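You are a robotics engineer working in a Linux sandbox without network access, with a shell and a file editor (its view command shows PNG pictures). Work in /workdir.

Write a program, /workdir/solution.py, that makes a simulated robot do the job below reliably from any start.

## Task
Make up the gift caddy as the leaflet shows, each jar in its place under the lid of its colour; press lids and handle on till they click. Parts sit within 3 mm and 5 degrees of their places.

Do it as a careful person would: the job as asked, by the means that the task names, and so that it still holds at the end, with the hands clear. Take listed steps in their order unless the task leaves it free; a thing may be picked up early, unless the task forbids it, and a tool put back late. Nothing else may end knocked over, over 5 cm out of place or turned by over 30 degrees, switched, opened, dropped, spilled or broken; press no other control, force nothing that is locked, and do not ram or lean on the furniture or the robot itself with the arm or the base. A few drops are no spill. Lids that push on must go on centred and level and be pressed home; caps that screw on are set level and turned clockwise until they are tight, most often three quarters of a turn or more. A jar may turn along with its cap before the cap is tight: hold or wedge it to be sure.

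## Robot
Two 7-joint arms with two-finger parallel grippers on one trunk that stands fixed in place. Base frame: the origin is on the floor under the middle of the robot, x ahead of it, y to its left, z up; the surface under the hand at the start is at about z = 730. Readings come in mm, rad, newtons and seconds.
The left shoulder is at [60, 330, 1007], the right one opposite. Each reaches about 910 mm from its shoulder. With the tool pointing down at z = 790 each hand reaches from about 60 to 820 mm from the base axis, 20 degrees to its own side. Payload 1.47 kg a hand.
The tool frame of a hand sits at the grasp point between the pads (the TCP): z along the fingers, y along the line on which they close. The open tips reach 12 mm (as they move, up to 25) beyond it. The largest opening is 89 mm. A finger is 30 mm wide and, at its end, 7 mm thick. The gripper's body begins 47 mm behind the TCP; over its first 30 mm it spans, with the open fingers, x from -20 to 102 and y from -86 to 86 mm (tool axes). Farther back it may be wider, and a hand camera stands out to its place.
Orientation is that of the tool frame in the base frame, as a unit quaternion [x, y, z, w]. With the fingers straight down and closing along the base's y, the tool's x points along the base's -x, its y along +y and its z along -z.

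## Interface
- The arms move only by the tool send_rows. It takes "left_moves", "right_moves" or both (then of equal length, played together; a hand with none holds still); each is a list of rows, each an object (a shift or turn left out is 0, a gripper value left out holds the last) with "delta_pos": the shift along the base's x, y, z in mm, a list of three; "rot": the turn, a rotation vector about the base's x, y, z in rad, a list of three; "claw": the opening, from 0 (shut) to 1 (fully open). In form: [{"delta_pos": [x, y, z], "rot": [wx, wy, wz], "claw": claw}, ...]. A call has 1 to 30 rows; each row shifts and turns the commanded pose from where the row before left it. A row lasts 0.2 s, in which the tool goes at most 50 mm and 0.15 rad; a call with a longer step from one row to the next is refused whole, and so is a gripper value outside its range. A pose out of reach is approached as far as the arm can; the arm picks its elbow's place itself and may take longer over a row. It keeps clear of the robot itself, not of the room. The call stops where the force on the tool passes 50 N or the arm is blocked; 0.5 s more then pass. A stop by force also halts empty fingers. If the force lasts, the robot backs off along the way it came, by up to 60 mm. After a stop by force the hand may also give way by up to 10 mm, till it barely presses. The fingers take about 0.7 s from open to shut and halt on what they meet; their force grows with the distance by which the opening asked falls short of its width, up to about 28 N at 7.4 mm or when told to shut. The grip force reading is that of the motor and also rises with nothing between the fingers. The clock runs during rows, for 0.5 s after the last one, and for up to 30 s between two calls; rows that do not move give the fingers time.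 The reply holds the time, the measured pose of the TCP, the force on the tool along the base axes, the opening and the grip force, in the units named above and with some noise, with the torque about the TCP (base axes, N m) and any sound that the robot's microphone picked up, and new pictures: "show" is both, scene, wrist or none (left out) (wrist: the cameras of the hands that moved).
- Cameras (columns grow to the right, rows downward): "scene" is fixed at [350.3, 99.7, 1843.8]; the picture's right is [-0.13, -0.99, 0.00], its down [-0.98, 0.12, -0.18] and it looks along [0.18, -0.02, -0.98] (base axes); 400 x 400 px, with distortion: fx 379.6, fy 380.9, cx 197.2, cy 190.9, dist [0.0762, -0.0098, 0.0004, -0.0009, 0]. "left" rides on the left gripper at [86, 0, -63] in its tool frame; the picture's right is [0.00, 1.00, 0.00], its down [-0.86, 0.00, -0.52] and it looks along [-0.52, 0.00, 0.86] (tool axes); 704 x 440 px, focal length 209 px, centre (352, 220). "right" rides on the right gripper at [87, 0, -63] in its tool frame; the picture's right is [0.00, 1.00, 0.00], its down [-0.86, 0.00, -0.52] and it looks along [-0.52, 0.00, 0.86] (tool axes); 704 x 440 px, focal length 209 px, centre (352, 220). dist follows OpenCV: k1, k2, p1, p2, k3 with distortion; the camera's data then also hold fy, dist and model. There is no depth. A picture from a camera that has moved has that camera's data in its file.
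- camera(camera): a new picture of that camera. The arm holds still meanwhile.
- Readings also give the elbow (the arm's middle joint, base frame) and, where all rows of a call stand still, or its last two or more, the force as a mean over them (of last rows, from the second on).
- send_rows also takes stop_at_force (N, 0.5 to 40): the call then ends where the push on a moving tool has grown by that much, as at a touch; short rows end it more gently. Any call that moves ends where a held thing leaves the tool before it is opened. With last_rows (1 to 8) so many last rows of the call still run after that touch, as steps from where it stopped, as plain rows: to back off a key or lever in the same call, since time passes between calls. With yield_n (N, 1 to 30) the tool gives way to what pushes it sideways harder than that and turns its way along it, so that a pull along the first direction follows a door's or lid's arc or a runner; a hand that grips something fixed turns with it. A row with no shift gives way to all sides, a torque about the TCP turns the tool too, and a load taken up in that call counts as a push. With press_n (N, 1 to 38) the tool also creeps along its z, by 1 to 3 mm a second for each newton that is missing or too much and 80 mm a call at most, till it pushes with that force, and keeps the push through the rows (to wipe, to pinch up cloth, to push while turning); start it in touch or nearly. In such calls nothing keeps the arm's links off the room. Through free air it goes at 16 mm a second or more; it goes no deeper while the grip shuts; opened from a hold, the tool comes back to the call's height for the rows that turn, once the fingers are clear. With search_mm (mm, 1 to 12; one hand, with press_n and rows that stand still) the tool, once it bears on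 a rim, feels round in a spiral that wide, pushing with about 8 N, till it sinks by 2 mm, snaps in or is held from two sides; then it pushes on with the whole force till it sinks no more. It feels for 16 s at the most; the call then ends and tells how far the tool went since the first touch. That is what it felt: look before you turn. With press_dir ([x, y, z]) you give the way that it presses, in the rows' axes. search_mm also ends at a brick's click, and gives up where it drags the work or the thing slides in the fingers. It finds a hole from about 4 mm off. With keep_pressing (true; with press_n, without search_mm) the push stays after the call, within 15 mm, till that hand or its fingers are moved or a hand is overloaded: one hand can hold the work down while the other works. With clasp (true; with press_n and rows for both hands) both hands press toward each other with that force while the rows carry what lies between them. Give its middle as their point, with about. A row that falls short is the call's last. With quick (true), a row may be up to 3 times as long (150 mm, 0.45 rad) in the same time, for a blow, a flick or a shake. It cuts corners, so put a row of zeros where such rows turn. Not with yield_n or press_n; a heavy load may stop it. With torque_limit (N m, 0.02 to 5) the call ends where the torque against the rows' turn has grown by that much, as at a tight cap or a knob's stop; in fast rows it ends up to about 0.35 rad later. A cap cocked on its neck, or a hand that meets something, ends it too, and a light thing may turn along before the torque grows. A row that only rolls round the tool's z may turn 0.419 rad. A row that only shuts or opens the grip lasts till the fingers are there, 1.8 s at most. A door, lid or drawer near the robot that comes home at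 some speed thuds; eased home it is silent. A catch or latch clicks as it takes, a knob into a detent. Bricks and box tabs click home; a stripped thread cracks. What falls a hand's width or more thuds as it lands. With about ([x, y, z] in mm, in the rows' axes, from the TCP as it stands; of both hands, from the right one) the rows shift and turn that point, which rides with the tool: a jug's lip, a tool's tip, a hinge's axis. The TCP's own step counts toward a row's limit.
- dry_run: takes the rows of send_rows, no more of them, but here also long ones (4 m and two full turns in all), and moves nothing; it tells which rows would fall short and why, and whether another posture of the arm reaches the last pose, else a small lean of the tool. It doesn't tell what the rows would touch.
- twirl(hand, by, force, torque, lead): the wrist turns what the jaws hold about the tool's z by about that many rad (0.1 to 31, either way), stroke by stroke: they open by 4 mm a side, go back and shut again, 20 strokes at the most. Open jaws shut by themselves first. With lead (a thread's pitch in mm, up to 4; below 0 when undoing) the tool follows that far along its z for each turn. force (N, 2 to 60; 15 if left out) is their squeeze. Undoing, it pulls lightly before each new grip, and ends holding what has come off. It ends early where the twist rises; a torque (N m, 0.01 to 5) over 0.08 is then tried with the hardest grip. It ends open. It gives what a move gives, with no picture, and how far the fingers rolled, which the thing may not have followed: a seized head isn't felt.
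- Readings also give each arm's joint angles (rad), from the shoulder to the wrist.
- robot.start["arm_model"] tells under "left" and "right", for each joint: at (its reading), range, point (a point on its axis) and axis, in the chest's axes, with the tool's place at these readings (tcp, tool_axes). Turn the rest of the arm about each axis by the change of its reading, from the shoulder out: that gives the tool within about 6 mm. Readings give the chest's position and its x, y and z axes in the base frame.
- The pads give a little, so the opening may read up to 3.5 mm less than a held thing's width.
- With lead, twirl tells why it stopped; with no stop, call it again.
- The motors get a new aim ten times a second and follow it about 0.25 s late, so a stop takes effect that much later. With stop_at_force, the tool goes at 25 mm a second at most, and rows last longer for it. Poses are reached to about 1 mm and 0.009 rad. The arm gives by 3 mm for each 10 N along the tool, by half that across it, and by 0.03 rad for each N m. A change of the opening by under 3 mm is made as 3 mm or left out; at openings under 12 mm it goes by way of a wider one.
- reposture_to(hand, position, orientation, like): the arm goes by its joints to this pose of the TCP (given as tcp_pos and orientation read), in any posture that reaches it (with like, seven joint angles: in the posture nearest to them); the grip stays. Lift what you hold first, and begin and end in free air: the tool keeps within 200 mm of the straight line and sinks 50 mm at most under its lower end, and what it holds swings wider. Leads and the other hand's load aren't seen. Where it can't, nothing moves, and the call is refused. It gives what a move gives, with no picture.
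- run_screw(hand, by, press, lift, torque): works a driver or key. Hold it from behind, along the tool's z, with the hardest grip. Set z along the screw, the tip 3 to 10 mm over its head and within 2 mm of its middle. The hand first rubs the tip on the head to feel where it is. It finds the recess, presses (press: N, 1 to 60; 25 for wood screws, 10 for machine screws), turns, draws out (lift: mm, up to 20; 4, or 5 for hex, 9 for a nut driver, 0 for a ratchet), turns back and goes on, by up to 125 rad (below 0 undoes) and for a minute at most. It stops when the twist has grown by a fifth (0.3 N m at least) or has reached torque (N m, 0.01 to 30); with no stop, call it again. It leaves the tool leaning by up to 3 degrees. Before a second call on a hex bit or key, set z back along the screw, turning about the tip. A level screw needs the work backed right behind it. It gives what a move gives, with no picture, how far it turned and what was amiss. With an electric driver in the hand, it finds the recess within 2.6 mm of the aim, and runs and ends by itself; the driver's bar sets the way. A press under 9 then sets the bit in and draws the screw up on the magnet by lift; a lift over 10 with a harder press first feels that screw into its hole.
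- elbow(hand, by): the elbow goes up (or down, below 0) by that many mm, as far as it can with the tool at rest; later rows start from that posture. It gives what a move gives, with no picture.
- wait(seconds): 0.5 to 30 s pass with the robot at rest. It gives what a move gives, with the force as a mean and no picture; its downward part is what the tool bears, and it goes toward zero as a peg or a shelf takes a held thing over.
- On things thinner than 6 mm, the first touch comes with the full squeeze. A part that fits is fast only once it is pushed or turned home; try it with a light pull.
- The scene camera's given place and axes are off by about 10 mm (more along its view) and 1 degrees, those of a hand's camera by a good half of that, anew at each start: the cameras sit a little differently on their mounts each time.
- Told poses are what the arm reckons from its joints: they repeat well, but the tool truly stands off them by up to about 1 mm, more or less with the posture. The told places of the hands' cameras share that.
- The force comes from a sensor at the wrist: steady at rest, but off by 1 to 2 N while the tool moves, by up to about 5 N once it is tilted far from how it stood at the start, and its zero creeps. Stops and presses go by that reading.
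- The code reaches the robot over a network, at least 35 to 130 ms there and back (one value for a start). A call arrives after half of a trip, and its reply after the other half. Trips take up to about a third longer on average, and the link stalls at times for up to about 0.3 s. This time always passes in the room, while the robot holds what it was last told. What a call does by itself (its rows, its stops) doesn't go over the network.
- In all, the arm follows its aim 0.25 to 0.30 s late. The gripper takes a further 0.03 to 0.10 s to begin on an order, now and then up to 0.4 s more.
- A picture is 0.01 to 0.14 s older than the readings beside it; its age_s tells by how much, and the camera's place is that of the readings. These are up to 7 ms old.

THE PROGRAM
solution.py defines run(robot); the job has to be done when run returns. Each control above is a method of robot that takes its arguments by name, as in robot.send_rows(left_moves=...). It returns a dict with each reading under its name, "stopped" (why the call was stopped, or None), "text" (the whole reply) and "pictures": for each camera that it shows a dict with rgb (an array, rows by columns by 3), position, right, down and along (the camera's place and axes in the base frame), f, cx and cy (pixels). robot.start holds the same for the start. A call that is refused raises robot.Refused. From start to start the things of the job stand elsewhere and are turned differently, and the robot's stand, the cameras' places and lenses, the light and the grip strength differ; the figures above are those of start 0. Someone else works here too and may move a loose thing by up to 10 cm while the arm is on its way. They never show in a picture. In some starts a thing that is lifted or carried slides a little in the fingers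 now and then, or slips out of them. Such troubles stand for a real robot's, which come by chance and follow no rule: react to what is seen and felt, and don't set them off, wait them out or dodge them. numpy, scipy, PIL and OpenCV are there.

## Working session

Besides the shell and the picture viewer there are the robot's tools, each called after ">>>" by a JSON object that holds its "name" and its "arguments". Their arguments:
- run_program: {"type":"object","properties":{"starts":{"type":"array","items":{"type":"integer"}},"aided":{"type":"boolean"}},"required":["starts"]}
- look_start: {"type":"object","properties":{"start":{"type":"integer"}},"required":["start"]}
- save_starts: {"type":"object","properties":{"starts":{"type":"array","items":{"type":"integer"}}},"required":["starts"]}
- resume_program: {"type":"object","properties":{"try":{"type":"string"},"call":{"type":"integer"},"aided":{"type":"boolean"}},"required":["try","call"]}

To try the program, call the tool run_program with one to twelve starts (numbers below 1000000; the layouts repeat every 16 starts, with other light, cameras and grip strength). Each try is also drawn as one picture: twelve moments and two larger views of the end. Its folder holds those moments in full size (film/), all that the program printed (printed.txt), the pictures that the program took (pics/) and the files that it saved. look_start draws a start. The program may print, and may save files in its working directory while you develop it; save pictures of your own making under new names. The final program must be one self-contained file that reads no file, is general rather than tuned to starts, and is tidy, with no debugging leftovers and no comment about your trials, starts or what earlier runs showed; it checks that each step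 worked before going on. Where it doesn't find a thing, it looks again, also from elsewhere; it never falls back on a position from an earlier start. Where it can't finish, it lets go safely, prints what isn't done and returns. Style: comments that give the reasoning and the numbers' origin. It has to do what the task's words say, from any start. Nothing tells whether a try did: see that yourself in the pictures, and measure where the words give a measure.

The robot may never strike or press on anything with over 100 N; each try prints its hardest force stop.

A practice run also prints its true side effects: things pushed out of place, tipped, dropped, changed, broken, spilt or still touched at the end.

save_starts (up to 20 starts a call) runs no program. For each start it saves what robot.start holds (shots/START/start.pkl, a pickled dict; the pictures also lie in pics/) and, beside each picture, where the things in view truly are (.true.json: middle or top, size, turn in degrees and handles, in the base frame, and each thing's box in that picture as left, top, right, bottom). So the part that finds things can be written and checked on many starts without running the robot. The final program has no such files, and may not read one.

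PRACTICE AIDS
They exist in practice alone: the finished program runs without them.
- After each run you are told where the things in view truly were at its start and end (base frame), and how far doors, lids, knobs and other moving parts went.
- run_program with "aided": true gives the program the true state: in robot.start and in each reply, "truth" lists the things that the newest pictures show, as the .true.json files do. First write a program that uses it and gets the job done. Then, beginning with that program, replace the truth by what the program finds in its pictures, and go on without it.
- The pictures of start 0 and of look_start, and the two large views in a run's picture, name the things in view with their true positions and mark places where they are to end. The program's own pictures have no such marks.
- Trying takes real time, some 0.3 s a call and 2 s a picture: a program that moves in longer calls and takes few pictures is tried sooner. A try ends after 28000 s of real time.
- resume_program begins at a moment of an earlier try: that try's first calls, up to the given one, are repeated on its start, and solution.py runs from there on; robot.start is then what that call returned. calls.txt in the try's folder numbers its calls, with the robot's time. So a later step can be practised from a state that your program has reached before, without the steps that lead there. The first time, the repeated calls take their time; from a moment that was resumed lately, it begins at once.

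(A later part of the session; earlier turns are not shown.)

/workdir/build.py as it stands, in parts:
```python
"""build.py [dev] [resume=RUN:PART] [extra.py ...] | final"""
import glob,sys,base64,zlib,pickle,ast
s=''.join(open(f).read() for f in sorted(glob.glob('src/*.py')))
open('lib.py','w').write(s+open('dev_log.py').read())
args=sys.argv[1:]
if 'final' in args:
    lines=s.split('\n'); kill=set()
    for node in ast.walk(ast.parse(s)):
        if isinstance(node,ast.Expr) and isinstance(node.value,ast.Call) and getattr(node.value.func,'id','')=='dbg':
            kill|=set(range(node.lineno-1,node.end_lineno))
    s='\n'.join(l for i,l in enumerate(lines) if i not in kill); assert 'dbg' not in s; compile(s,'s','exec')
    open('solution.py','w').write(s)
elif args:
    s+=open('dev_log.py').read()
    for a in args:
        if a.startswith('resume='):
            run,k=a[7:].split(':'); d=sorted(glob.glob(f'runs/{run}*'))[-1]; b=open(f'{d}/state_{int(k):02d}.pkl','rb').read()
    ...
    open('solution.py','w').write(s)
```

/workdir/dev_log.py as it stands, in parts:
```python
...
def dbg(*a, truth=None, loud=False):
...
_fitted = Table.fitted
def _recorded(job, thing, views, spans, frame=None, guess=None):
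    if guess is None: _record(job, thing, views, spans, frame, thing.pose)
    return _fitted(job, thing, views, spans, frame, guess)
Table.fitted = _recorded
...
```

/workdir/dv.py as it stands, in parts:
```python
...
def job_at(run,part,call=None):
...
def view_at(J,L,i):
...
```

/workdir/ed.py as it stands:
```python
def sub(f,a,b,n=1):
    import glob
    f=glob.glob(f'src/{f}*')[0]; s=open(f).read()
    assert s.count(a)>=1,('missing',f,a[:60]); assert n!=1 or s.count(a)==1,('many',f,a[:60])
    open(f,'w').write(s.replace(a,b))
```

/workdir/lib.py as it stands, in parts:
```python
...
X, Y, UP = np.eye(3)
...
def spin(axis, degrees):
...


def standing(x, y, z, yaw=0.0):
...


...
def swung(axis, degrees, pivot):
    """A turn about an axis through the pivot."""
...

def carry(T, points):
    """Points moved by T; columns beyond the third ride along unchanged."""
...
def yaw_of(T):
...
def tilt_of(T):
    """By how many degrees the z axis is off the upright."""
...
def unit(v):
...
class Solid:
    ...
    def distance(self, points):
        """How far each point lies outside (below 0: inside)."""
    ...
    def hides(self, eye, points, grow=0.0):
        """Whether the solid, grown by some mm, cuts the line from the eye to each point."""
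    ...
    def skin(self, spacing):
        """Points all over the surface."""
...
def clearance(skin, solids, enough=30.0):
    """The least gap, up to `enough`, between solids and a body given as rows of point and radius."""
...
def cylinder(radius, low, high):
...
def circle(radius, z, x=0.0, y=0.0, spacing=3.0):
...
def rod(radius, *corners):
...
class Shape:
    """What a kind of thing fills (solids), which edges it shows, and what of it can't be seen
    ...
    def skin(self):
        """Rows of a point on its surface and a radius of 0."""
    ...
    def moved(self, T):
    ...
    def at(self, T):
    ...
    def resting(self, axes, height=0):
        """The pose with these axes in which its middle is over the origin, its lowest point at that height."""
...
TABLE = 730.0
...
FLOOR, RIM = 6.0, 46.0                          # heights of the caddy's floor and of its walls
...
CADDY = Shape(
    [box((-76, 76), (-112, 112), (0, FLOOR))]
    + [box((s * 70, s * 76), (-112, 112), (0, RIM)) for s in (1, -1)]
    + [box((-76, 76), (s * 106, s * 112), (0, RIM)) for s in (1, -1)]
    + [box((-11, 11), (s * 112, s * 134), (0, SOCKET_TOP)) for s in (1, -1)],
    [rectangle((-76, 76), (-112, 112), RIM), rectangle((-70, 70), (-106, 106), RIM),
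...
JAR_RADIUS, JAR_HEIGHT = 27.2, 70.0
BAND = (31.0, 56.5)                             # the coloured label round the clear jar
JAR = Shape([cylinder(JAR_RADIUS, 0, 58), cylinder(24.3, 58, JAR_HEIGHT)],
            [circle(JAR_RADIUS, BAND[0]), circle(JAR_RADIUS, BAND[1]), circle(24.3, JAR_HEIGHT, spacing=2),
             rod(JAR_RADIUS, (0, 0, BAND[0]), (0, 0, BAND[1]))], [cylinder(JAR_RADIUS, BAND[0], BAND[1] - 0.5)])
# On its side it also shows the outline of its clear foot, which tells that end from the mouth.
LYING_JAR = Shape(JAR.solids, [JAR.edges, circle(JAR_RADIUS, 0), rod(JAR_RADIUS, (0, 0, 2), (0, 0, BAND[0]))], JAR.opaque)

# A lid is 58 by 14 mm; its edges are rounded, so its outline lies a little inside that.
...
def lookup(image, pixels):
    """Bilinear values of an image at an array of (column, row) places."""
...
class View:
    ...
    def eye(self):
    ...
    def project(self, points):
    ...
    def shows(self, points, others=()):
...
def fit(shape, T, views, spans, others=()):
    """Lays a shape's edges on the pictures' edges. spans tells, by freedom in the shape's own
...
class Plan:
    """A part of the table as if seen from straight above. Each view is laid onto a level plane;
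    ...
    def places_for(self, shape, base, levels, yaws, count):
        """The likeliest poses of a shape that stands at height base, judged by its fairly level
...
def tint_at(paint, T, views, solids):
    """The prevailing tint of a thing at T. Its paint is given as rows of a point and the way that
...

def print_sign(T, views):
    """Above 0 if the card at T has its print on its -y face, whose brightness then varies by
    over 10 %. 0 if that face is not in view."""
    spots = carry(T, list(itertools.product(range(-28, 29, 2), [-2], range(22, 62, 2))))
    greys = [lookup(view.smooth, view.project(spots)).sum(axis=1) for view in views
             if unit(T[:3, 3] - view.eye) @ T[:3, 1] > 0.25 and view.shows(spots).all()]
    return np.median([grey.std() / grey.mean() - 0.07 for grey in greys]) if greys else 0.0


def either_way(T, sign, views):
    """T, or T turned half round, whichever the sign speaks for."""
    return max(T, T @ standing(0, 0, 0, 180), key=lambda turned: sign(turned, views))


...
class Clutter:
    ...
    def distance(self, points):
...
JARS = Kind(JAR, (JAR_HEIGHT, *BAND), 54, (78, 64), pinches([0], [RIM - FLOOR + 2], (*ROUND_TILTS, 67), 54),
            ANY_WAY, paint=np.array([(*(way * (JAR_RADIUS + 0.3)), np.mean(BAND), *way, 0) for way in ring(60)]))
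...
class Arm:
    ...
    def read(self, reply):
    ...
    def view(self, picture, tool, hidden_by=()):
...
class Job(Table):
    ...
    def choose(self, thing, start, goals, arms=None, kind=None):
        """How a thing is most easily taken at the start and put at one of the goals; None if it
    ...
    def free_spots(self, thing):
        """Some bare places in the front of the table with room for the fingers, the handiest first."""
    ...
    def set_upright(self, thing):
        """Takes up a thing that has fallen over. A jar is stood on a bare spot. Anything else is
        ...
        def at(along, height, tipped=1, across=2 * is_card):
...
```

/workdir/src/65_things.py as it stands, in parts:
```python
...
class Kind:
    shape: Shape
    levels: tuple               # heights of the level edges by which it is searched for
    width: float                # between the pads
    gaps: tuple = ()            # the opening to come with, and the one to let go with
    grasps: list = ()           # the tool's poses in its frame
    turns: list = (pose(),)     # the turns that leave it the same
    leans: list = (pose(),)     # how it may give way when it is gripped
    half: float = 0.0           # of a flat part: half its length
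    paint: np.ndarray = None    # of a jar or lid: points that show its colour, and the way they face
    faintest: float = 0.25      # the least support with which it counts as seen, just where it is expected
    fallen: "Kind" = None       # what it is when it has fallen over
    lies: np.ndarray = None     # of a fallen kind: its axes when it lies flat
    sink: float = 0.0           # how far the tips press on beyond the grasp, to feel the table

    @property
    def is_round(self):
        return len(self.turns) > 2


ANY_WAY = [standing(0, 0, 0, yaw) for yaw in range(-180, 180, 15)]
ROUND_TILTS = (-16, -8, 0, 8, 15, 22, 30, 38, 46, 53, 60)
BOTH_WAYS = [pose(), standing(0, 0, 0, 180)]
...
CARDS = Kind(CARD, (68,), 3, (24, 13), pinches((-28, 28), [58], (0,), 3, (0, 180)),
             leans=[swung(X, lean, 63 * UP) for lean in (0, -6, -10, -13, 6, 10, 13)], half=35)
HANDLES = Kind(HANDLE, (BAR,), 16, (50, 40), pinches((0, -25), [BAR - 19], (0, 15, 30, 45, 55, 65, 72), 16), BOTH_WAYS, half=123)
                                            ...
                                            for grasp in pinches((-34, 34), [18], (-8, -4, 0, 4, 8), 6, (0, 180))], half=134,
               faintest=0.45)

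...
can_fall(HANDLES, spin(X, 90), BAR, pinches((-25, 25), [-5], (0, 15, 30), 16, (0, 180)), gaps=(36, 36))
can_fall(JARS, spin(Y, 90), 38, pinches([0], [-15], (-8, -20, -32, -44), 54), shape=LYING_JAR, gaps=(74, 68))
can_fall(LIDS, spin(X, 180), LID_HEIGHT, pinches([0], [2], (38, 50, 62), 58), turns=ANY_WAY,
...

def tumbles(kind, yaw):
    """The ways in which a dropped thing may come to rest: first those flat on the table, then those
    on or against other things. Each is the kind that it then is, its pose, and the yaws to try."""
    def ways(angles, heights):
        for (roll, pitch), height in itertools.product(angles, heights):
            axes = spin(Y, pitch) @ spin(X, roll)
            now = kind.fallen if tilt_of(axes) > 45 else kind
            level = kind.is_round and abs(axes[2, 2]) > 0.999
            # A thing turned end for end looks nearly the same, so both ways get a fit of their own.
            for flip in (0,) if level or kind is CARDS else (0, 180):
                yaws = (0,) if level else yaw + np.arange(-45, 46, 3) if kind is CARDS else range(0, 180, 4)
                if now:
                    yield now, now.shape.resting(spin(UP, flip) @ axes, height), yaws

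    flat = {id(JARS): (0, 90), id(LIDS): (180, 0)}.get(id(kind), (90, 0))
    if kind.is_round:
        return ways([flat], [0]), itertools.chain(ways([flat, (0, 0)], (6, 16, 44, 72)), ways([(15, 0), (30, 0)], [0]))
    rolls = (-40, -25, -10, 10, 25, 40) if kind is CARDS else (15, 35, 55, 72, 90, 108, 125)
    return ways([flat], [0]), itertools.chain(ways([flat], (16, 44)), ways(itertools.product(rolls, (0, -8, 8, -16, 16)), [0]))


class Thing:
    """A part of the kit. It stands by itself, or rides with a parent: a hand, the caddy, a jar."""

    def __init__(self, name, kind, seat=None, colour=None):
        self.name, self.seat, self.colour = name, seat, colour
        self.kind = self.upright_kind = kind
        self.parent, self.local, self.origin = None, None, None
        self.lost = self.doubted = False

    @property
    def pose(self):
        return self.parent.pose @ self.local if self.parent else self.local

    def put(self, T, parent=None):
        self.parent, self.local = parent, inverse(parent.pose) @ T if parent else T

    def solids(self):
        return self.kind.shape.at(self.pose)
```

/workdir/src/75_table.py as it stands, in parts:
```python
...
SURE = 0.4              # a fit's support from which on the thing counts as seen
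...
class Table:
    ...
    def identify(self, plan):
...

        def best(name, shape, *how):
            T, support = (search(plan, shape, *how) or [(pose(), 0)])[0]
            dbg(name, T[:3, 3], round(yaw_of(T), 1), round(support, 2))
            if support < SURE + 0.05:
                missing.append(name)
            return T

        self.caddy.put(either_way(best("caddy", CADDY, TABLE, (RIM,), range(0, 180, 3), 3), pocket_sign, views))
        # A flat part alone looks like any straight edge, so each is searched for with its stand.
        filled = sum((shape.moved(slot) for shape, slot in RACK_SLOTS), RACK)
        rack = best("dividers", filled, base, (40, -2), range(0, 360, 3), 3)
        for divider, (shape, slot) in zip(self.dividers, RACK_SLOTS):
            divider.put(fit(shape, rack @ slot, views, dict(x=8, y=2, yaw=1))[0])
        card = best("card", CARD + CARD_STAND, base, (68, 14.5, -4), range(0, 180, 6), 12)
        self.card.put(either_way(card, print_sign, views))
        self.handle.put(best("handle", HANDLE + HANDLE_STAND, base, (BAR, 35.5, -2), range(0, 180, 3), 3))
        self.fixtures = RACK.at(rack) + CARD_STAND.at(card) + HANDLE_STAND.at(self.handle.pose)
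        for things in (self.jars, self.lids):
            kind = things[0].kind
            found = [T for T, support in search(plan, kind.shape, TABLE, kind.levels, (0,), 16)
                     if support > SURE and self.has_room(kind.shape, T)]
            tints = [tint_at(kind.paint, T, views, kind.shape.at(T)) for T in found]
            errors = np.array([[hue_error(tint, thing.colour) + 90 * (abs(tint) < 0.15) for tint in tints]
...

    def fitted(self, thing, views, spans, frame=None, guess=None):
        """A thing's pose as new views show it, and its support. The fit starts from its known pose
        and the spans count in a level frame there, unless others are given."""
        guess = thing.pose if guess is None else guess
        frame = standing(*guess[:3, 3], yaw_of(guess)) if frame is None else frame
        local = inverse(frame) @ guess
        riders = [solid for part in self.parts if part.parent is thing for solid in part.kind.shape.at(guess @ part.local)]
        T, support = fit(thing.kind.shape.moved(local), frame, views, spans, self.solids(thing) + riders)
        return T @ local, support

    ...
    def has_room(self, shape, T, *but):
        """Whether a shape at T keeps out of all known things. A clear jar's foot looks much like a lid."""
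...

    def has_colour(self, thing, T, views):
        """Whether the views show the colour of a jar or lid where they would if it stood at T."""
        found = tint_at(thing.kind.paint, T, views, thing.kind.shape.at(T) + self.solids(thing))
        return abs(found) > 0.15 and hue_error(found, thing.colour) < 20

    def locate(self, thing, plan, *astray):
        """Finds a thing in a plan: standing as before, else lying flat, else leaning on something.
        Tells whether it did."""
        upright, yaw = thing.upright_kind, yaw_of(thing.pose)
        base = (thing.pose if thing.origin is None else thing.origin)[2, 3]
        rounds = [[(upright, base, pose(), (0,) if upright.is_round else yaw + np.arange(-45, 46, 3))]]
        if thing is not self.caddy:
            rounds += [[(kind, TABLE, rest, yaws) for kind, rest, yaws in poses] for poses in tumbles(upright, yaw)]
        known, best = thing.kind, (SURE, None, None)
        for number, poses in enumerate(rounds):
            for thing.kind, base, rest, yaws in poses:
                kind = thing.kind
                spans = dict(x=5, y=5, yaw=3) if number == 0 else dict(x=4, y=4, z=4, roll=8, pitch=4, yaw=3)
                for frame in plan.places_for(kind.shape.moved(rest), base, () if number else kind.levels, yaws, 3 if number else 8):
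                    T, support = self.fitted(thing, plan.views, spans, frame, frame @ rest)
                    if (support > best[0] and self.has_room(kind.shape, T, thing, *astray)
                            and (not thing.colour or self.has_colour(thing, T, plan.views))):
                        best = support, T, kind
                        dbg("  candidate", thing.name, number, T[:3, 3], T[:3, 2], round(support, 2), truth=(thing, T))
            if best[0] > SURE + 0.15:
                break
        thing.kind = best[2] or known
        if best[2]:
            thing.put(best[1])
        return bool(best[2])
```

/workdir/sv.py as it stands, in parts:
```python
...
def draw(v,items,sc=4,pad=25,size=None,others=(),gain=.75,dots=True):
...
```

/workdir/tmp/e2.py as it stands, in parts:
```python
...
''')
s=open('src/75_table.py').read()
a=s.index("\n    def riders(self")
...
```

View /workdir/v/a.png

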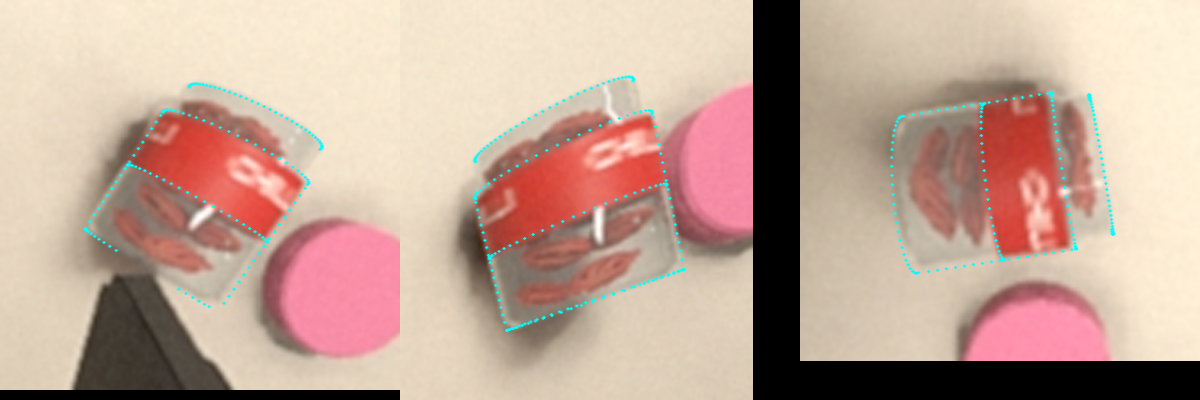

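```bash
cd /workdir && cat > tmp/e3.py <<'E'
import sys; sys.path.insert(0,'.')
from ed import sub
sub('35','''JAR = Shape([cylinder(JAR_RADIUS, 0, 58), cylinder(24.3, 58, JAR_HEIGHT)],
            [circle(JAR_RADIUS, BAND[0]), circle(JAR_RADIUS, BAND[1]), circle(24.3, JAR_HEIGHT, spacing=2),
             rod(JAR_RADIUS, (0, 0, BAND[0]), (0, 0, BAND[1]))], [cylinder(JAR_RADIUS, BAND[0], BAND[1] - 0.5)])
# On its side it also shows the outline of its clear foot, which tells that end from the mouth.
LYING_JAR = Shape(JAR.solids, [JAR.edges, circle(JAR_RADIUS, 0), rod(JAR_RADIUS, (0, 0, 2), (0, 0, BAND[0]))], JAR.opaque)
''','''LYING_JAR = Shape([cylinder(JAR_RADIUS, 0, 58), cylinder(24.3, 58, JAR_HEIGHT)],
                  [circle(JAR_RADIUS, z) for z in BAND] + [rod(JAR_RADIUS, (0, 0, BAND[0]), (0, 0, BAND[1]))],
                  [cylinder(JAR_RADIUS, BAND[0], BAND[1] - 0.5)])
# Its clear rim shows only from above.
JAR = Shape(LYING_JAR.solids, [LYING_JAR.edges, circle(24.3, JAR_HEIGHT, spacing=2)], LYING_JAR.opaque)
''')
sub('62','''def print_sign(T, views):
    """Above 0 if the card at T has its print on its -y face, whose brightness then varies by
    over 10 %. 0 if that face is not in view."""
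    spots = carry(T, list(itertools.product(range(-28, 29, 2), [-2], range(22, 62, 2))))
    greys = [lookup(view.smooth, view.project(spots)).sum(axis=1) for view in views
             if unit(T[:3, 3] - view.eye) @ T[:3, 1] > 0.25 and view.shows(spots).all()]
    return np.median([grey.std() / grey.mean() - 0.07 for grey in greys]) if greys else 0.0


def either_way(T, sign, views):
    """T, or T turned half round, whichever the sign speaks for."""
    return max(T, T @ standing(0, 0, 0, 180), key=lambda turned: sign(turned, views))
''','''def pattern_sign(spots, facing, views):
    """Above 0 if a patch shows a pattern: its brightness then varies by over 10 %, that of a plain
    one by under 5 %. 0 if it is not in view."""
    greys = [lookup(view.smooth, view.project(spots)).sum(axis=1) for view in views
             if unit(view.eye - spots[0]) @ facing > 0.25 and view.shows(spots).all()]
    return np.median([grey.std() / grey.mean() - 0.07 for grey in greys]) if greys else 0.0


def print_sign(T, views):
    """Above 0 if the card at T has its print on its -y face."""
    return pattern_sign(carry(T, list(itertools.product(range(-28, 29, 2), [-2], range(22, 62, 2)))), -T[:3, 1], views)


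def foot_sign(T, views):
    """Above 0 if a lying jar's foot is where T has it; the crackers show through it."""
    return pattern_sign(carry(T, list(itertools.product([0], range(-20, 21, 2), range(4, 16, 2)))), UP, views)
''')
sub('65','''    fallen: "Kind" = None ''','''    sign: object = None         # tells from the views if a pose is right, rather than that pose flipped
    flip: np.ndarray = None
    fallen: "Kind" = None ''')
sub('65','''        return len(self.turns) > 2
''','''        return len(self.turns) > 2

    def right_way(self, T, views):
        return max(T, T @ self.flip, key=lambda T: self.sign(T, views)) if self.sign else T
''')
sub('65','''10, 13)], half=35)''','''10, 13)], half=35,
             sign=print_sign, flip=BOTH_WAYS[1])''')
sub('65','''faintest=0.45)''','''faintest=0.45, sign=pocket_sign, flip=BOTH_WAYS[1])''')
sub('65','''shape=LYING_JAR, gaps=(74, 68))''','''shape=LYING_JAR, gaps=(74, 68),
         sign=foot_sign, flip=swung(X, 180, np.mean(BAND) * UP))''')
sub('75','''either_way(best("caddy", CADDY, TABLE, (RIM,), range(0, 180, 3), 3), pocket_sign, views)''','''CADDIES.right_way(best("caddy", CADDY, TABLE, (RIM,), range(0, 180, 3), 3), views)''')
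sub('75','''either_way(card, print_sign, views)''','''CARDS.right_way(card, views)''')
s=open('src/65_things.py').read()
a=s.index("def tumbles("); b=s.index("class Thing:")
s=s[:a]+'''def tumbles(kind):
    """The ways in which a dropped thing may come to rest: first those flat on the table, then those
    on or against other things. Each is the kind that it then is, its pose, and the yaws to try."""
    def ways(turns, heights):
        for axes, height in itertools.product(turns, heights):
            now = kind.fallen if tilt_of(axes) > 45 else kind
            if now and now.is_round:
                yield now, now.shape.resting(axes, height), range(0, 360, 30) if abs(axes[2, 2]) < 0.99 else (0,)
            elif now:
                # Turned end for end it looks nearly the same, so each way gets a fit of its own.
                yield from ((now, now.shape.resting(turn[:3, :3] @ axes, height), range(0, 180, 4)) for turn in BOTH_WAYS)

    flat = [kind.fallen.lies] if kind.fallen else []
    if kind.is_round:
        raised_or_leaning = ways(flat + [np.eye(3)], (6, 16, 44, 72)), ways([spin(X, 15), spin(X, 30)], [0])
    else:
        leans = [spin(Y, pitch) @ spin(X, roll) for pitch in (0, -8, 8, -16, 16) for roll in (15, 35, 55, 72, 90, 108, 125)]
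        raised_or_leaning = ways(flat, (16, 44)), ways(leans, [0])
    return ways(flat, [0]), itertools.chain(*raised_or_leaning)


'''+s[b:]
open('src/65_things.py','w').write(s)
s=open('src/75_table.py').read()
a=s.index("    def locate(")
s=s[:a]+'''    def sightings(self, thing, kind, plan, base, rest, yaws, astray):
        """The support and the pose of the likeliest places where a thing may rest in a certain way."""
        stands = tilt_of(rest) < 1 and rest[2, 3] < 1
        spans = dict(x=5, y=5, yaw=3) if stands else dict(x=4, y=4, z=4, roll=8, pitch=4, yaw=3)

        def possible(T):
            return self.has_room(kind.shape, T, thing, *astray) and (not thing.colour or self.has_colour(thing, kind, T, plan.views))

        frames = plan.places_for(kind.shape.moved(rest), base, kind.levels if stands else (), yaws, 40)
        for frame in itertools.islice((frame for frame in frames if possible(frame @ rest)), 4 if stands else 2):
            T, support = self.fitted(thing, plan.views, spans, frame, frame @ rest, kind)
            if support > SURE and possible(T):
                dbg("  candidate", thing.name, T[:3, 3], T[:3, 2], round(support, 2), truth=(thing, T))
                yield support, kind.right_way(T, plan.views), kind

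    def locate(self, thing, plan, *astray):
        """Finds a thing in a plan, and tells whether it did. It is first taken to stand as before;
        the ways that it may have fallen are tried only as long as nothing fits well."""
        kind = thing.upright_kind
        base = (thing.pose if thing.origin is None else thing.origin)[2, 3]
        found = list(self.sightings(thing, kind, plan, base, pose(), (0,) if kind.is_round else range(0, 180, 3), astray))
        for ways in tumbles(kind) if thing is not self.caddy else ():
            if all(support < SURE + 0.15 for support, _, _ in found):
                found += [seen for now, rest, yaws in ways for seen in self.sightings(thing, now, plan, TABLE, rest, yaws, astray)]
        if found:
            _, T, thing.kind = max(found, key=lambda seen: seen[0])
            thing.put(T)
        return bool(found)
'''
open('src/75_table.py','w').write(s)
sub('75','''def fitted(self, thing, views, spans, frame=None, guess=None):''','''def fitted(self, thing, views, spans, frame=None, guess=None, kind=None):''')
sub('75','''fit(thing.kind.shape.moved(local)''','''fit((kind or thing.kind).shape.moved(local)''')
sub('75','''    def has_colour(self, thing, T, views):''','''    def has_colour(self, thing, kind, T, views):''')
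sub('75','''tint_at(thing.kind.paint, T, views, thing.kind.shape.at(T) + self.solids(thing))''','''tint_at(kind.paint, T, views, kind.shape.at(T) + self.solids(thing))''')
s=open('dev_log.py').read()
s=s.replace('guess=None):\n    if guess','guess=None, kind=None):\n    if guess').replace('spans, frame, guess)','spans, frame, guess, kind)'); open('dev_log.py','w').write(s)
E
python tmp/e3.py && python build.py && cat > t_tmp.py <<'E'
from dv import *
import time
J,L=job_at('019_start25',3)
V=[view_at(J,L,i) for i in (115,117,119)]
jar=J.jars[0]; jar.origin=jar.pose; last=np.array([480,260,730.])
plan=Plan(V,last[:2]-250,last[:2]+250)
J.locate(J.lids[3],plan,jar)
t=time.time(); print(J.locate(jar,plan),time.time()-t, jar.pose, foot_sign(jar.pose,V), foot_sign(jar.pose@jar.kind.flip,V))
for a in J.arms: a.pose,a.joints,a.opening=a.rest,a.rest_joints,88.8
t=time.time(); goals = [spot @ turn for spot in J.free_spots(jar) for turn in ANY_WAY]
print(J.choose(jar,jar.pose,goals) is not None,time.time()-t)
ims=[cv2.resize(draw(v,[(jar.kind.shape,jar.pose)],size=300),(300,300)) for v in V]
print(open('runs/018_start28/dbg.txt').read().split('slipped')[1][:500])
J,L=job_at('018_start28',2)
idx=[i for i in range(60,100) if L[i] and isinstance(L[i][2],dict) and L[i][2].get('pictures')]; print(idx)
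E
OMP_NUM_THREADS=1 python t_tmp.py; rm -f fits.pkl
```

```text
   dbg   candidate pink lid [338.2  63.  730. ] [0. 0. 1.] 0.78
   dbg   candidate red jar [436.6  98.7 760.2] [-0.8  0.6 -0. ] 0.58
True 10.986351490020752 [[  0.1   0.6   0.8 369.2]
 [  0.1   0.8  -0.6 154.6]
 [ -1.    0.1   0.  760. ]
 [  0.    0.    0.    1. ]] 0.09748772 -0.008336492
   dbg red jar: left cost 16.5 tilt 32 x -12 yaw -36 -> -45 [ 0.6  0.4 -0.   2.  -0.1  1.3  0. ]
True 1.4241046905517578
 out of the fingers
 80   167 find again second short divider
 85   175   candidate [ 741.7  123.   734. ] 0.79 True
 85   175 second short divider: left cost 13.9 tilt 12 x -27 yaw -95 -> -5 [ 0.2  1.   0.   0.9  0.2  1.2 -1.5]
 88   180   fit second short divider: 0.87 [-2.4  2.4  0. ] [ 0.  0.  0.]  ERR [ 0.3  2.4 -2. ]
 90   184   gripped 4.1 [ 0.3  0.   0.3] [ 0.1  0.   0.2]
 93   192   in hand 0.55 -0.4 0.8 0.2  ERR [-2.3  0.4 -1.2]
 95   196   fit second short divider: 0.64 [ 0.5 -0.   2.
[61, 63, 71, 72, 76, 83, 85, 88, 93, 95]
```

```bash
cd /workdir && cat > tmp/e4.py <<'E'
import sys; sys.path.insert(0,'.')
from ed import sub
sub('75','''    def sightings(self, thing, kind, plan, base, rest, yaws, astray):
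        """The support and the pose of the likeliest places where a thing may rest in a certain way."""
        stands = tilt_of(rest) < 1 and rest[2, 3] < 1
        spans = dict(x=5, y=5, yaw=3) if stands else dict(x=4, y=4, z=4, roll=8, pitch=4, yaw=3)

        def possible(T):
            return self.has_room(kind.shape, T, thing, *astray) and (not thing.colour or self.has_colour(thing, kind, T, plan.views))

        frames = plan.places_for(kind.shape.moved(rest), base, kind.levels if stands else (), yaws, 40)
        for frame in itertools.islice((frame for frame in frames if possible(frame @ rest)), 4 if stands else 2):
''','''    def sightings(self, thing, plan, astray, spans, kind, rest, yaws):
        """Support, pose and kind for the likeliest places where a thing may rest in a certain way."""
        def possible(T):
            return self.has_room(kind.shape, T, thing, *astray) and (not thing.colour or self.has_colour(thing, kind, T, plan.views))

        levels = [rest[2, 3] + level for level in kind.levels if tilt_of(rest) < 1]
        frames = plan.places_for(kind.shape.moved(rest), TABLE, levels, yaws, 40)
        for frame in itertools.islice((frame for frame in frames if possible(frame @ rest)), 3):
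''')
s=open('src/75_table.py').read()
a=s.index("        kind = thing.upright_kind\n        base = "); b=s.index("        if found:\n            _, T")
s=s[:a]+'''        kind, found = thing.upright_kind, []
        height = (thing.pose if thing.origin is None else thing.origin)[2, 3] - TABLE
        stands = [(kind, pose(height * UP), (0,) if kind.is_round else range(0, 180, 3))]
        level, free = dict(x=5, y=5, yaw=6), dict(x=4, y=4, z=4, roll=8, pitch=4, yaw=3)
        for ways, spans in zip((stands, *tumbles(kind)), (level, level, free)):
            found += [seen for way in ways for seen in self.sightings(thing, plan, astray, spans, *way)]
            if thing is self.caddy or any(support > SURE + 0.15 for support, _, _ in found):
                break
'''+s[b:]
open('src/75_table.py','w').write(s)
E
python tmp/e4.py && python build.py && cat > t_tmp.py <<'E'
from dv import *
import time
J,L=job_at('019_start25',3)
V=[view_at(J,L,i) for i in (115,117,119)]
jar=J.jars[0]; jar.origin=jar.pose; last=np.array([480,260,730.])
plan=Plan(V,last[:2]-250,last[:2]+250)
J.locate(J.lids[3],plan,jar)
t=time.time(); print(J.locate(jar,plan),time.time()-t, carry(jar.pose,35*UP), jar.pose[:3,2],foot_sign(jar.pose,V), foot_sign(jar.pose@jar.kind.flip,V))
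ims=[cv2.resize(draw(v,[(jar.kind.shape,jar.pose)],size=300),(300,300)) for v in V]
J,L=job_at('018_start28',2)
V=[view_at(J,L,i) for i in (83,85)]; d=J.dividers[2]; d.origin=d.pose; last=np.array([560,90,730.])
plan=Plan(V,last[:2]-250,last[:2]+250)
t=time.time(); print(J.locate(d,plan),time.time()-t)
for a in J.arms: a.pose,a.joints,a.opening=a.rest,a.rest_joints,88.8
ims+=[cv2.resize(draw(v,[(d.kind.shape,d.pose)],size=450),(450,450))[:300] for v in V]
cv2.imwrite('v/a.png',np.vstack([np.hstack(ims[:3]),np.hstack(ims[3:])])[:,:,::-1])
class Done(Exception): pass
def tk(thing,choice): print(choice.goal,choice.arm.side); raise Done
J.take=tk; t=time.time()
try: J.set_upright(d)
except Done: print(time.time()-t)
E
OMP_NUM_THREADS=1 python t_tmp.py; rm -f fits.pkl
```

```text
   dbg   candidate pink lid [338.2  62.9 730. ] [0. 0. 1.] 0.78
   dbg   candidate red jar [436.6  98.7 760.2] [-0.8  0.6 -0. ] 0.58
True 11.478842735290527 [396.2 132.2 760.1] [ 0.8 -0.6  0. ] 0.09748772 -0.008336492
   dbg   candidate second short divider [743.1 127.5 734. ] [0. 0. 1.] 0.56
True 0.2806096076965332
   dbg second short divider: right cost 17.6 tilt 24 x -30 yaw 0 -> -5 [ 0.7 -0.1  0.1  2.2 -0.4  0.8  1.1]
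   dbg second short divider: left cost 12.8 tilt 12 x -27 yaw 0 -> -5 [ 0.9  0.  -0.1  2.  -0.2  1.   0.8]
   dbg second short divider: left cost 12.1 tilt 0 x -26 yaw -6 -> -30 [ 0.3  0.9 -0.   1.1  0.   1.1  0.2]
[[  0.9   0.5   0.  480. ]
 [ -0.5   0.9   0.   90. ]
 [  0.    0.    1.  900. ]
 [  0.    0.    0.    1. ]] left
2.348060131072998
```

View /workdir/v/a.png

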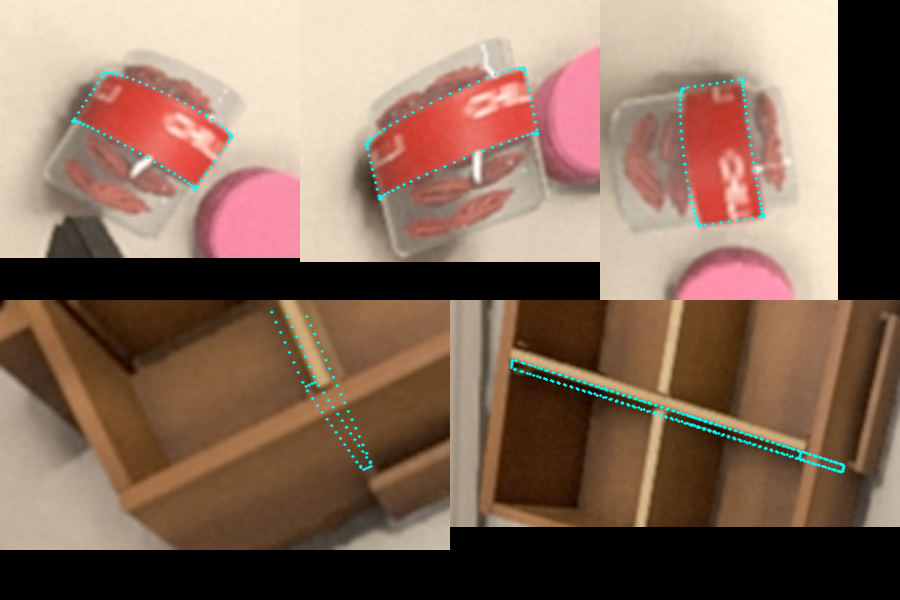

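```bash
cd /workdir && python - <<'E'
from ed import sub
sub('75','''        """Whether a shape at T keeps out of all known things. A clear jar's foot looks much like a lid."""
        return clearance(carry(T, shape.skin), self.solids(*but)) > -4
''','''        """Whether a shape at T is a thing of its own, and not some known thing seen again: a clear
        jar's foot looks much like a lid, and the caddy's wall like a divider."""
        points = carry(T, shape.skin[:, :3])
        return np.median(np.min([solid.distance(points) for solid in self.solids(*but)], axis=0)) > 5
''')
E
python build.py; cat > t_tmp2.py <<'E'
from dv import *
import time
J,L=job_at('019_start25',3)
V=[view_at(J,L,i) for i in (115,117,119)]
jar=J.jars[0]; jar.origin=jar.pose; last=np.array([480,260,730.])
plan=Plan(V,last[:2]-250,last[:2]+250)
J.locate(J.lids[3],plan,jar)
for kind,rest,yaws in tumbles(JARS)[0]:
    for k,fr in enumerate(plan.places_for(kind.shape.moved(rest),TABLE,(),yaws,40)):
      if np.linalg.norm(fr[:2,3]-(396,129))<40:
        T,s=J.fitted(jar,V,dict(x=5,y=5,yaw=6),fr,fr@rest,kind)
        print(k,fr[:2,3],round(yaw_of(fr)),carry(T,35*UP),T[:3,2],round(s,2),J.has_room(kind.shape,fr@rest,jar),J.has_colour(jar,kind,fr@rest,V))
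E
OMP_NUM_THREADS=1 python t_tmp2.py;  OMP_NUM_THREADS=1 python t_tmp.py; rm -f fits.pkl
```

```text
   dbg   candidate pink lid [338.2  62.9 730. ] [0. 0. 1.] 0.78
32 [388. 134.] 136 [388.2 135.5 756.7] [-0.7  0.7  0. ] 0.46 True False
38 [418. 130.] 148 [417.  129.2 756.7] [-0.8  0.6  0. ] 0.36 True True
36 [374. 146.] 140 [375.2 147.  756.7] [ 0.8 -0.7  0. ] 0.46 True False
38 [392. 126.] 136 [394.5 130.2 756.7] [ 0.8 -0.7  0. ] 0.63 True True
   dbg   candidate pink lid [338.2  62.9 730. ] [0. 0. 1.] 0.78Traceback (most recent call last):
  File "/workdir/t_tmp.py", line 8, in <module>
    t=time.time(); print(J.locate(jar,plan),time.time()-t, carry(jar.pose,35*UP), jar.pose[:3,2],foot_sign(jar.pose,V), foot_sign(jar.pose@jar.kind.flip,V))
                                                                                                                                  ~~~~~~~~^~~~~~~~~~~~~~
ValueError: matmul: Input operand 1 does not have enough dimensions (has 0, gufunc core with signature (n?,k),(k,m?)->(n?,m?) requires 1)
```

```bash
cd /workdir && python - <<'E'
from ed import sub
sub('60','''        edges at the given heights above that, or else at all heights."""
        padded = [fft.next_fast_len(n + 80) for n in self.size[::-1]]
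        level_edges = shape.edges[np.abs(shape.edges[:, 5]) < 0.7]
        levels = levels or np.unique(4 * np.rint(level_edges[:, 2] / 4))
        fields = [fft.fft2(self.edges(base + level), padded) for level in levels]
        rows = [level_edges[np.abs(level_edges[:, 2] - level - 0.01) < 2] for level in levels]
''','''        edges: those at the given heights above that, each height counting alike, or else all that
        show from above."""
        edges = shape.edges[np.abs(shape.edges[:, 5]) < 0.7]
        if levels:
            rows = [edges[np.abs(edges[:, 2] - level) < 1] for level in levels]
            shares = [1 / len(row) / len(levels) for row in rows]
        else:
            hidden = np.any([solid.hides(1e4 * UP, edges[:, :3], -0.4) for solid in shape.opaque], axis=0)
            edges = edges[~hidden | (edges[:, 6] != 0)]
            heights = 4 * np.rint(edges[:, 2] / 4)
            levels = np.unique(heights)
            rows, shares = [edges[heights == level] for level in levels], [1 / len(edges)] * len(levels)
        padded = [fft.next_fast_len(n + 80) for n in self.size[::-1]]
        fields = [fft.fft2(self.edges(base + level), padded) for level in levels]
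''')
sub('60','''for field, edges in zip(fields, rows):''','''for field, edges, share in zip(fields, rows, shares):''')
sub('60','''ways ** 2 / max(len(ways), 25) / len(levels))''','''ways ** 2 * share)''')
sub('60','''(best > 0.01))''','''(best > 0.03))''')
sub('75','''yaws, 40)''','''yaws, 100)''')
E
python build.py; sed -i 's/yaws,40/yaws,100/' t_tmp2.py; OMP_NUM_THREADS=1 python t_tmp2.py;  OMP_NUM_THREADS=1 python t_tmp.py; rm -f fits.pkl
```

```text
   dbg   candidate pink lid [338.2  62.9 730. ] [0. 0. 1.] 0.78
32 [388. 134.] 136 [388.2 135.5 756.7] [-0.7  0.7  0. ] 0.46 True False
38 [418. 130.] 148 [417.  129.2 756.7] [-0.8  0.6  0. ] 0.36 True True
73 [384. 166.] 32 [379.8 164.5 756.7] [0.8 0.6 0. ] 0.16 True False
36 [374. 146.] 140 [375.2 147.  756.7] [ 0.8 -0.7  0. ] 0.46 True False
38 [392. 126.] 136 [394.5 130.2 756.7] [ 0.8 -0.7  0. ] 0.63 True True
41 [406. 158.] 68 [400.8 155.  756.7] [-0.3 -1.   0. ] 0.23 True True
64 [432. 114.] 148 [432.2 113.7 756.7] [ 0.8 -0.5  0. ] 0.17 True False
   dbg   candidate pink lid [338.2  62.9 730. ] [0. 0. 1.] 0.78Traceback (most recent call last):
  File "/workdir/t_tmp.py", line 8, in <module>
    t=time.time(); print(J.locate(jar,plan),time.time()-t, carry(jar.pose,35*UP), jar.pose[:3,2],foot_sign(jar.pose,V), foot_sign(jar.pose@jar.kind.flip,V))
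                                                                                                                                  ~~~~~~~~^~~~~~~~~~~~~~
ValueError: matmul: Input operand 1 does not have enough dimensions (has 0, gufunc core with signature (n?,k),(k,m?)->(n?,m?) requires 1)
```

```bash
cd /workdir && python - <<'E'
from ed import sub
sub('60','''solid.hides(1e4 * UP, edges[:, :3], -0.4)''','''solid.hides(1e4 * UP, edges[:, :3] + 1.5 * UP, 0.5)''')
sub('75','''if possible(frame @ rest)), 3):''','''if possible(frame @ rest)), 3 if "z" in spans else 15):''')
E
python build.py; OMP_NUM_THREADS=1 python t_tmp2.py;  OMP_NUM_THREADS=1 python t_tmp.py; rm -f fits.pkl
```

```text
   dbg   candidate pink lid [338.2  62.9 730. ] [0. 0. 1.] 0.78
5 [416. 130.] 140 [413.1 125.  756.7] [-0.8  0.6  0. ] 0.49 True True
11 [400. 146.] 144 [396.7 144.4 756.7] [-0.8  0.6  0. ] 0.28 True False
4 [404. 140.] 140 [402.9 139.3 756.7] [ 0.8 -0.6  0. ] 0.36 True True
8 [386. 158.] 144 [382.6 154.7 756.7] [ 0.8 -0.6  0. ] 0.29 True False
   dbg   candidate pink lid [338.2  62.9 730. ] [0. 0. 1.] 0.78
   dbg   candidate red jar [440.6 103.4 756.7] [-0.8  0.6  0. ] 0.49
   dbg   candidate red jar [436.6  98.7 760.2] [-0.8  0.6 -0. ] 0.58
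   dbg   candidate red jar [378.4 163.9 759.6] [ 0.8 -0.6  0. ] 0.4
True 17.98051381111145 [396.2 132.2 760.1] [ 0.8 -0.6  0. ] 0.09748772 -0.008336492
   dbg   candidate second short divider [701.6  57.3 734. ] [0. 0. 1.] 0.56
   dbg   candidate second short divider [704.4  90.  734. ] [0. 0. 1.] 0.45
   dbg   candidate second short divider [764.   48.9 734. ] [0. 0. 1.] 0.6
True 0.9346280097961426
   dbg second short divider: right cost 17.6 tilt 24 x -30 yaw 0 -> -5 [ 0.7 -0.1  0.1  2.2 -0.4  0.8  1.1]
   dbg second short divider: left cost 12.8 tilt 12 x -27 yaw 0 -> -5 [ 0.9  0.  -0.1  2.  -0.2  1.   0.8]Traceback (most recent call last):
  File "/workdir/t_tmp.py", line 20, in <module>
    try: J.set_upright(d)
         ~~~~~~~~~~~~~^^^
  File "/workdir/lib.py", line 1586, in set_upright
    choice = self.take_by(thing, lambda start: givers and self.choose(thing, start, goals, givers), failure)
  File "/workdir/lib.py", line 1571, in take_by
    raise Trouble(failure)
lib.Trouble: no hand can set the second short divider upright
```

View /workdir/v/a.png

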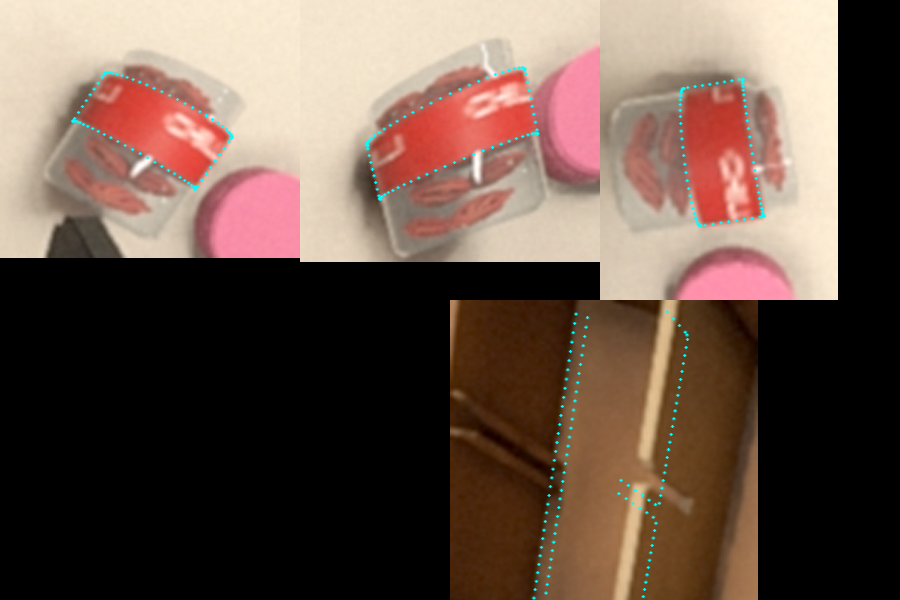

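```bash
cd /workdir && ls && wc -l src/*
```

```text
ba.py
build.py
cal.pkl
cal0.pkl
common.py
dev_log.py
dv.py
ed.py
ev.py
exp.py
kin.py
lib.py
logs.py
mkworlds.py
mkworlds2.py
old
ortho.py
pics
runs
shots
show.py
solution.py
src
start0
survey_tmp.py
sv.py
t_bias.py
t_cal.py
t_col.py
t_fing.py
t_inhand.py
t_map.py
t_plan.py
t_search.py
t_shape.py
t_shape2.py
t_show.py
t_slide.py
t_slips.py
t_tmp.py
t_tmp2.py
t_track.py
tmp
tr.py
v
    94 src/10_geometry.py
    81 src/20_kinematics.py
   133 src/30_solids.py
    85 src/35_kit.py
    55 src/40_hand.py
   143 src/50_vision.py
    71 src/55_calibration.py
    73 src/60_search.py
   108 src/62_reading.py
   113 src/65_things.py
   136 src/70_arm.py
   200 src/75_table.py
   121 src/80_planning.py
   517 src/90_job.py
  1930 total
```

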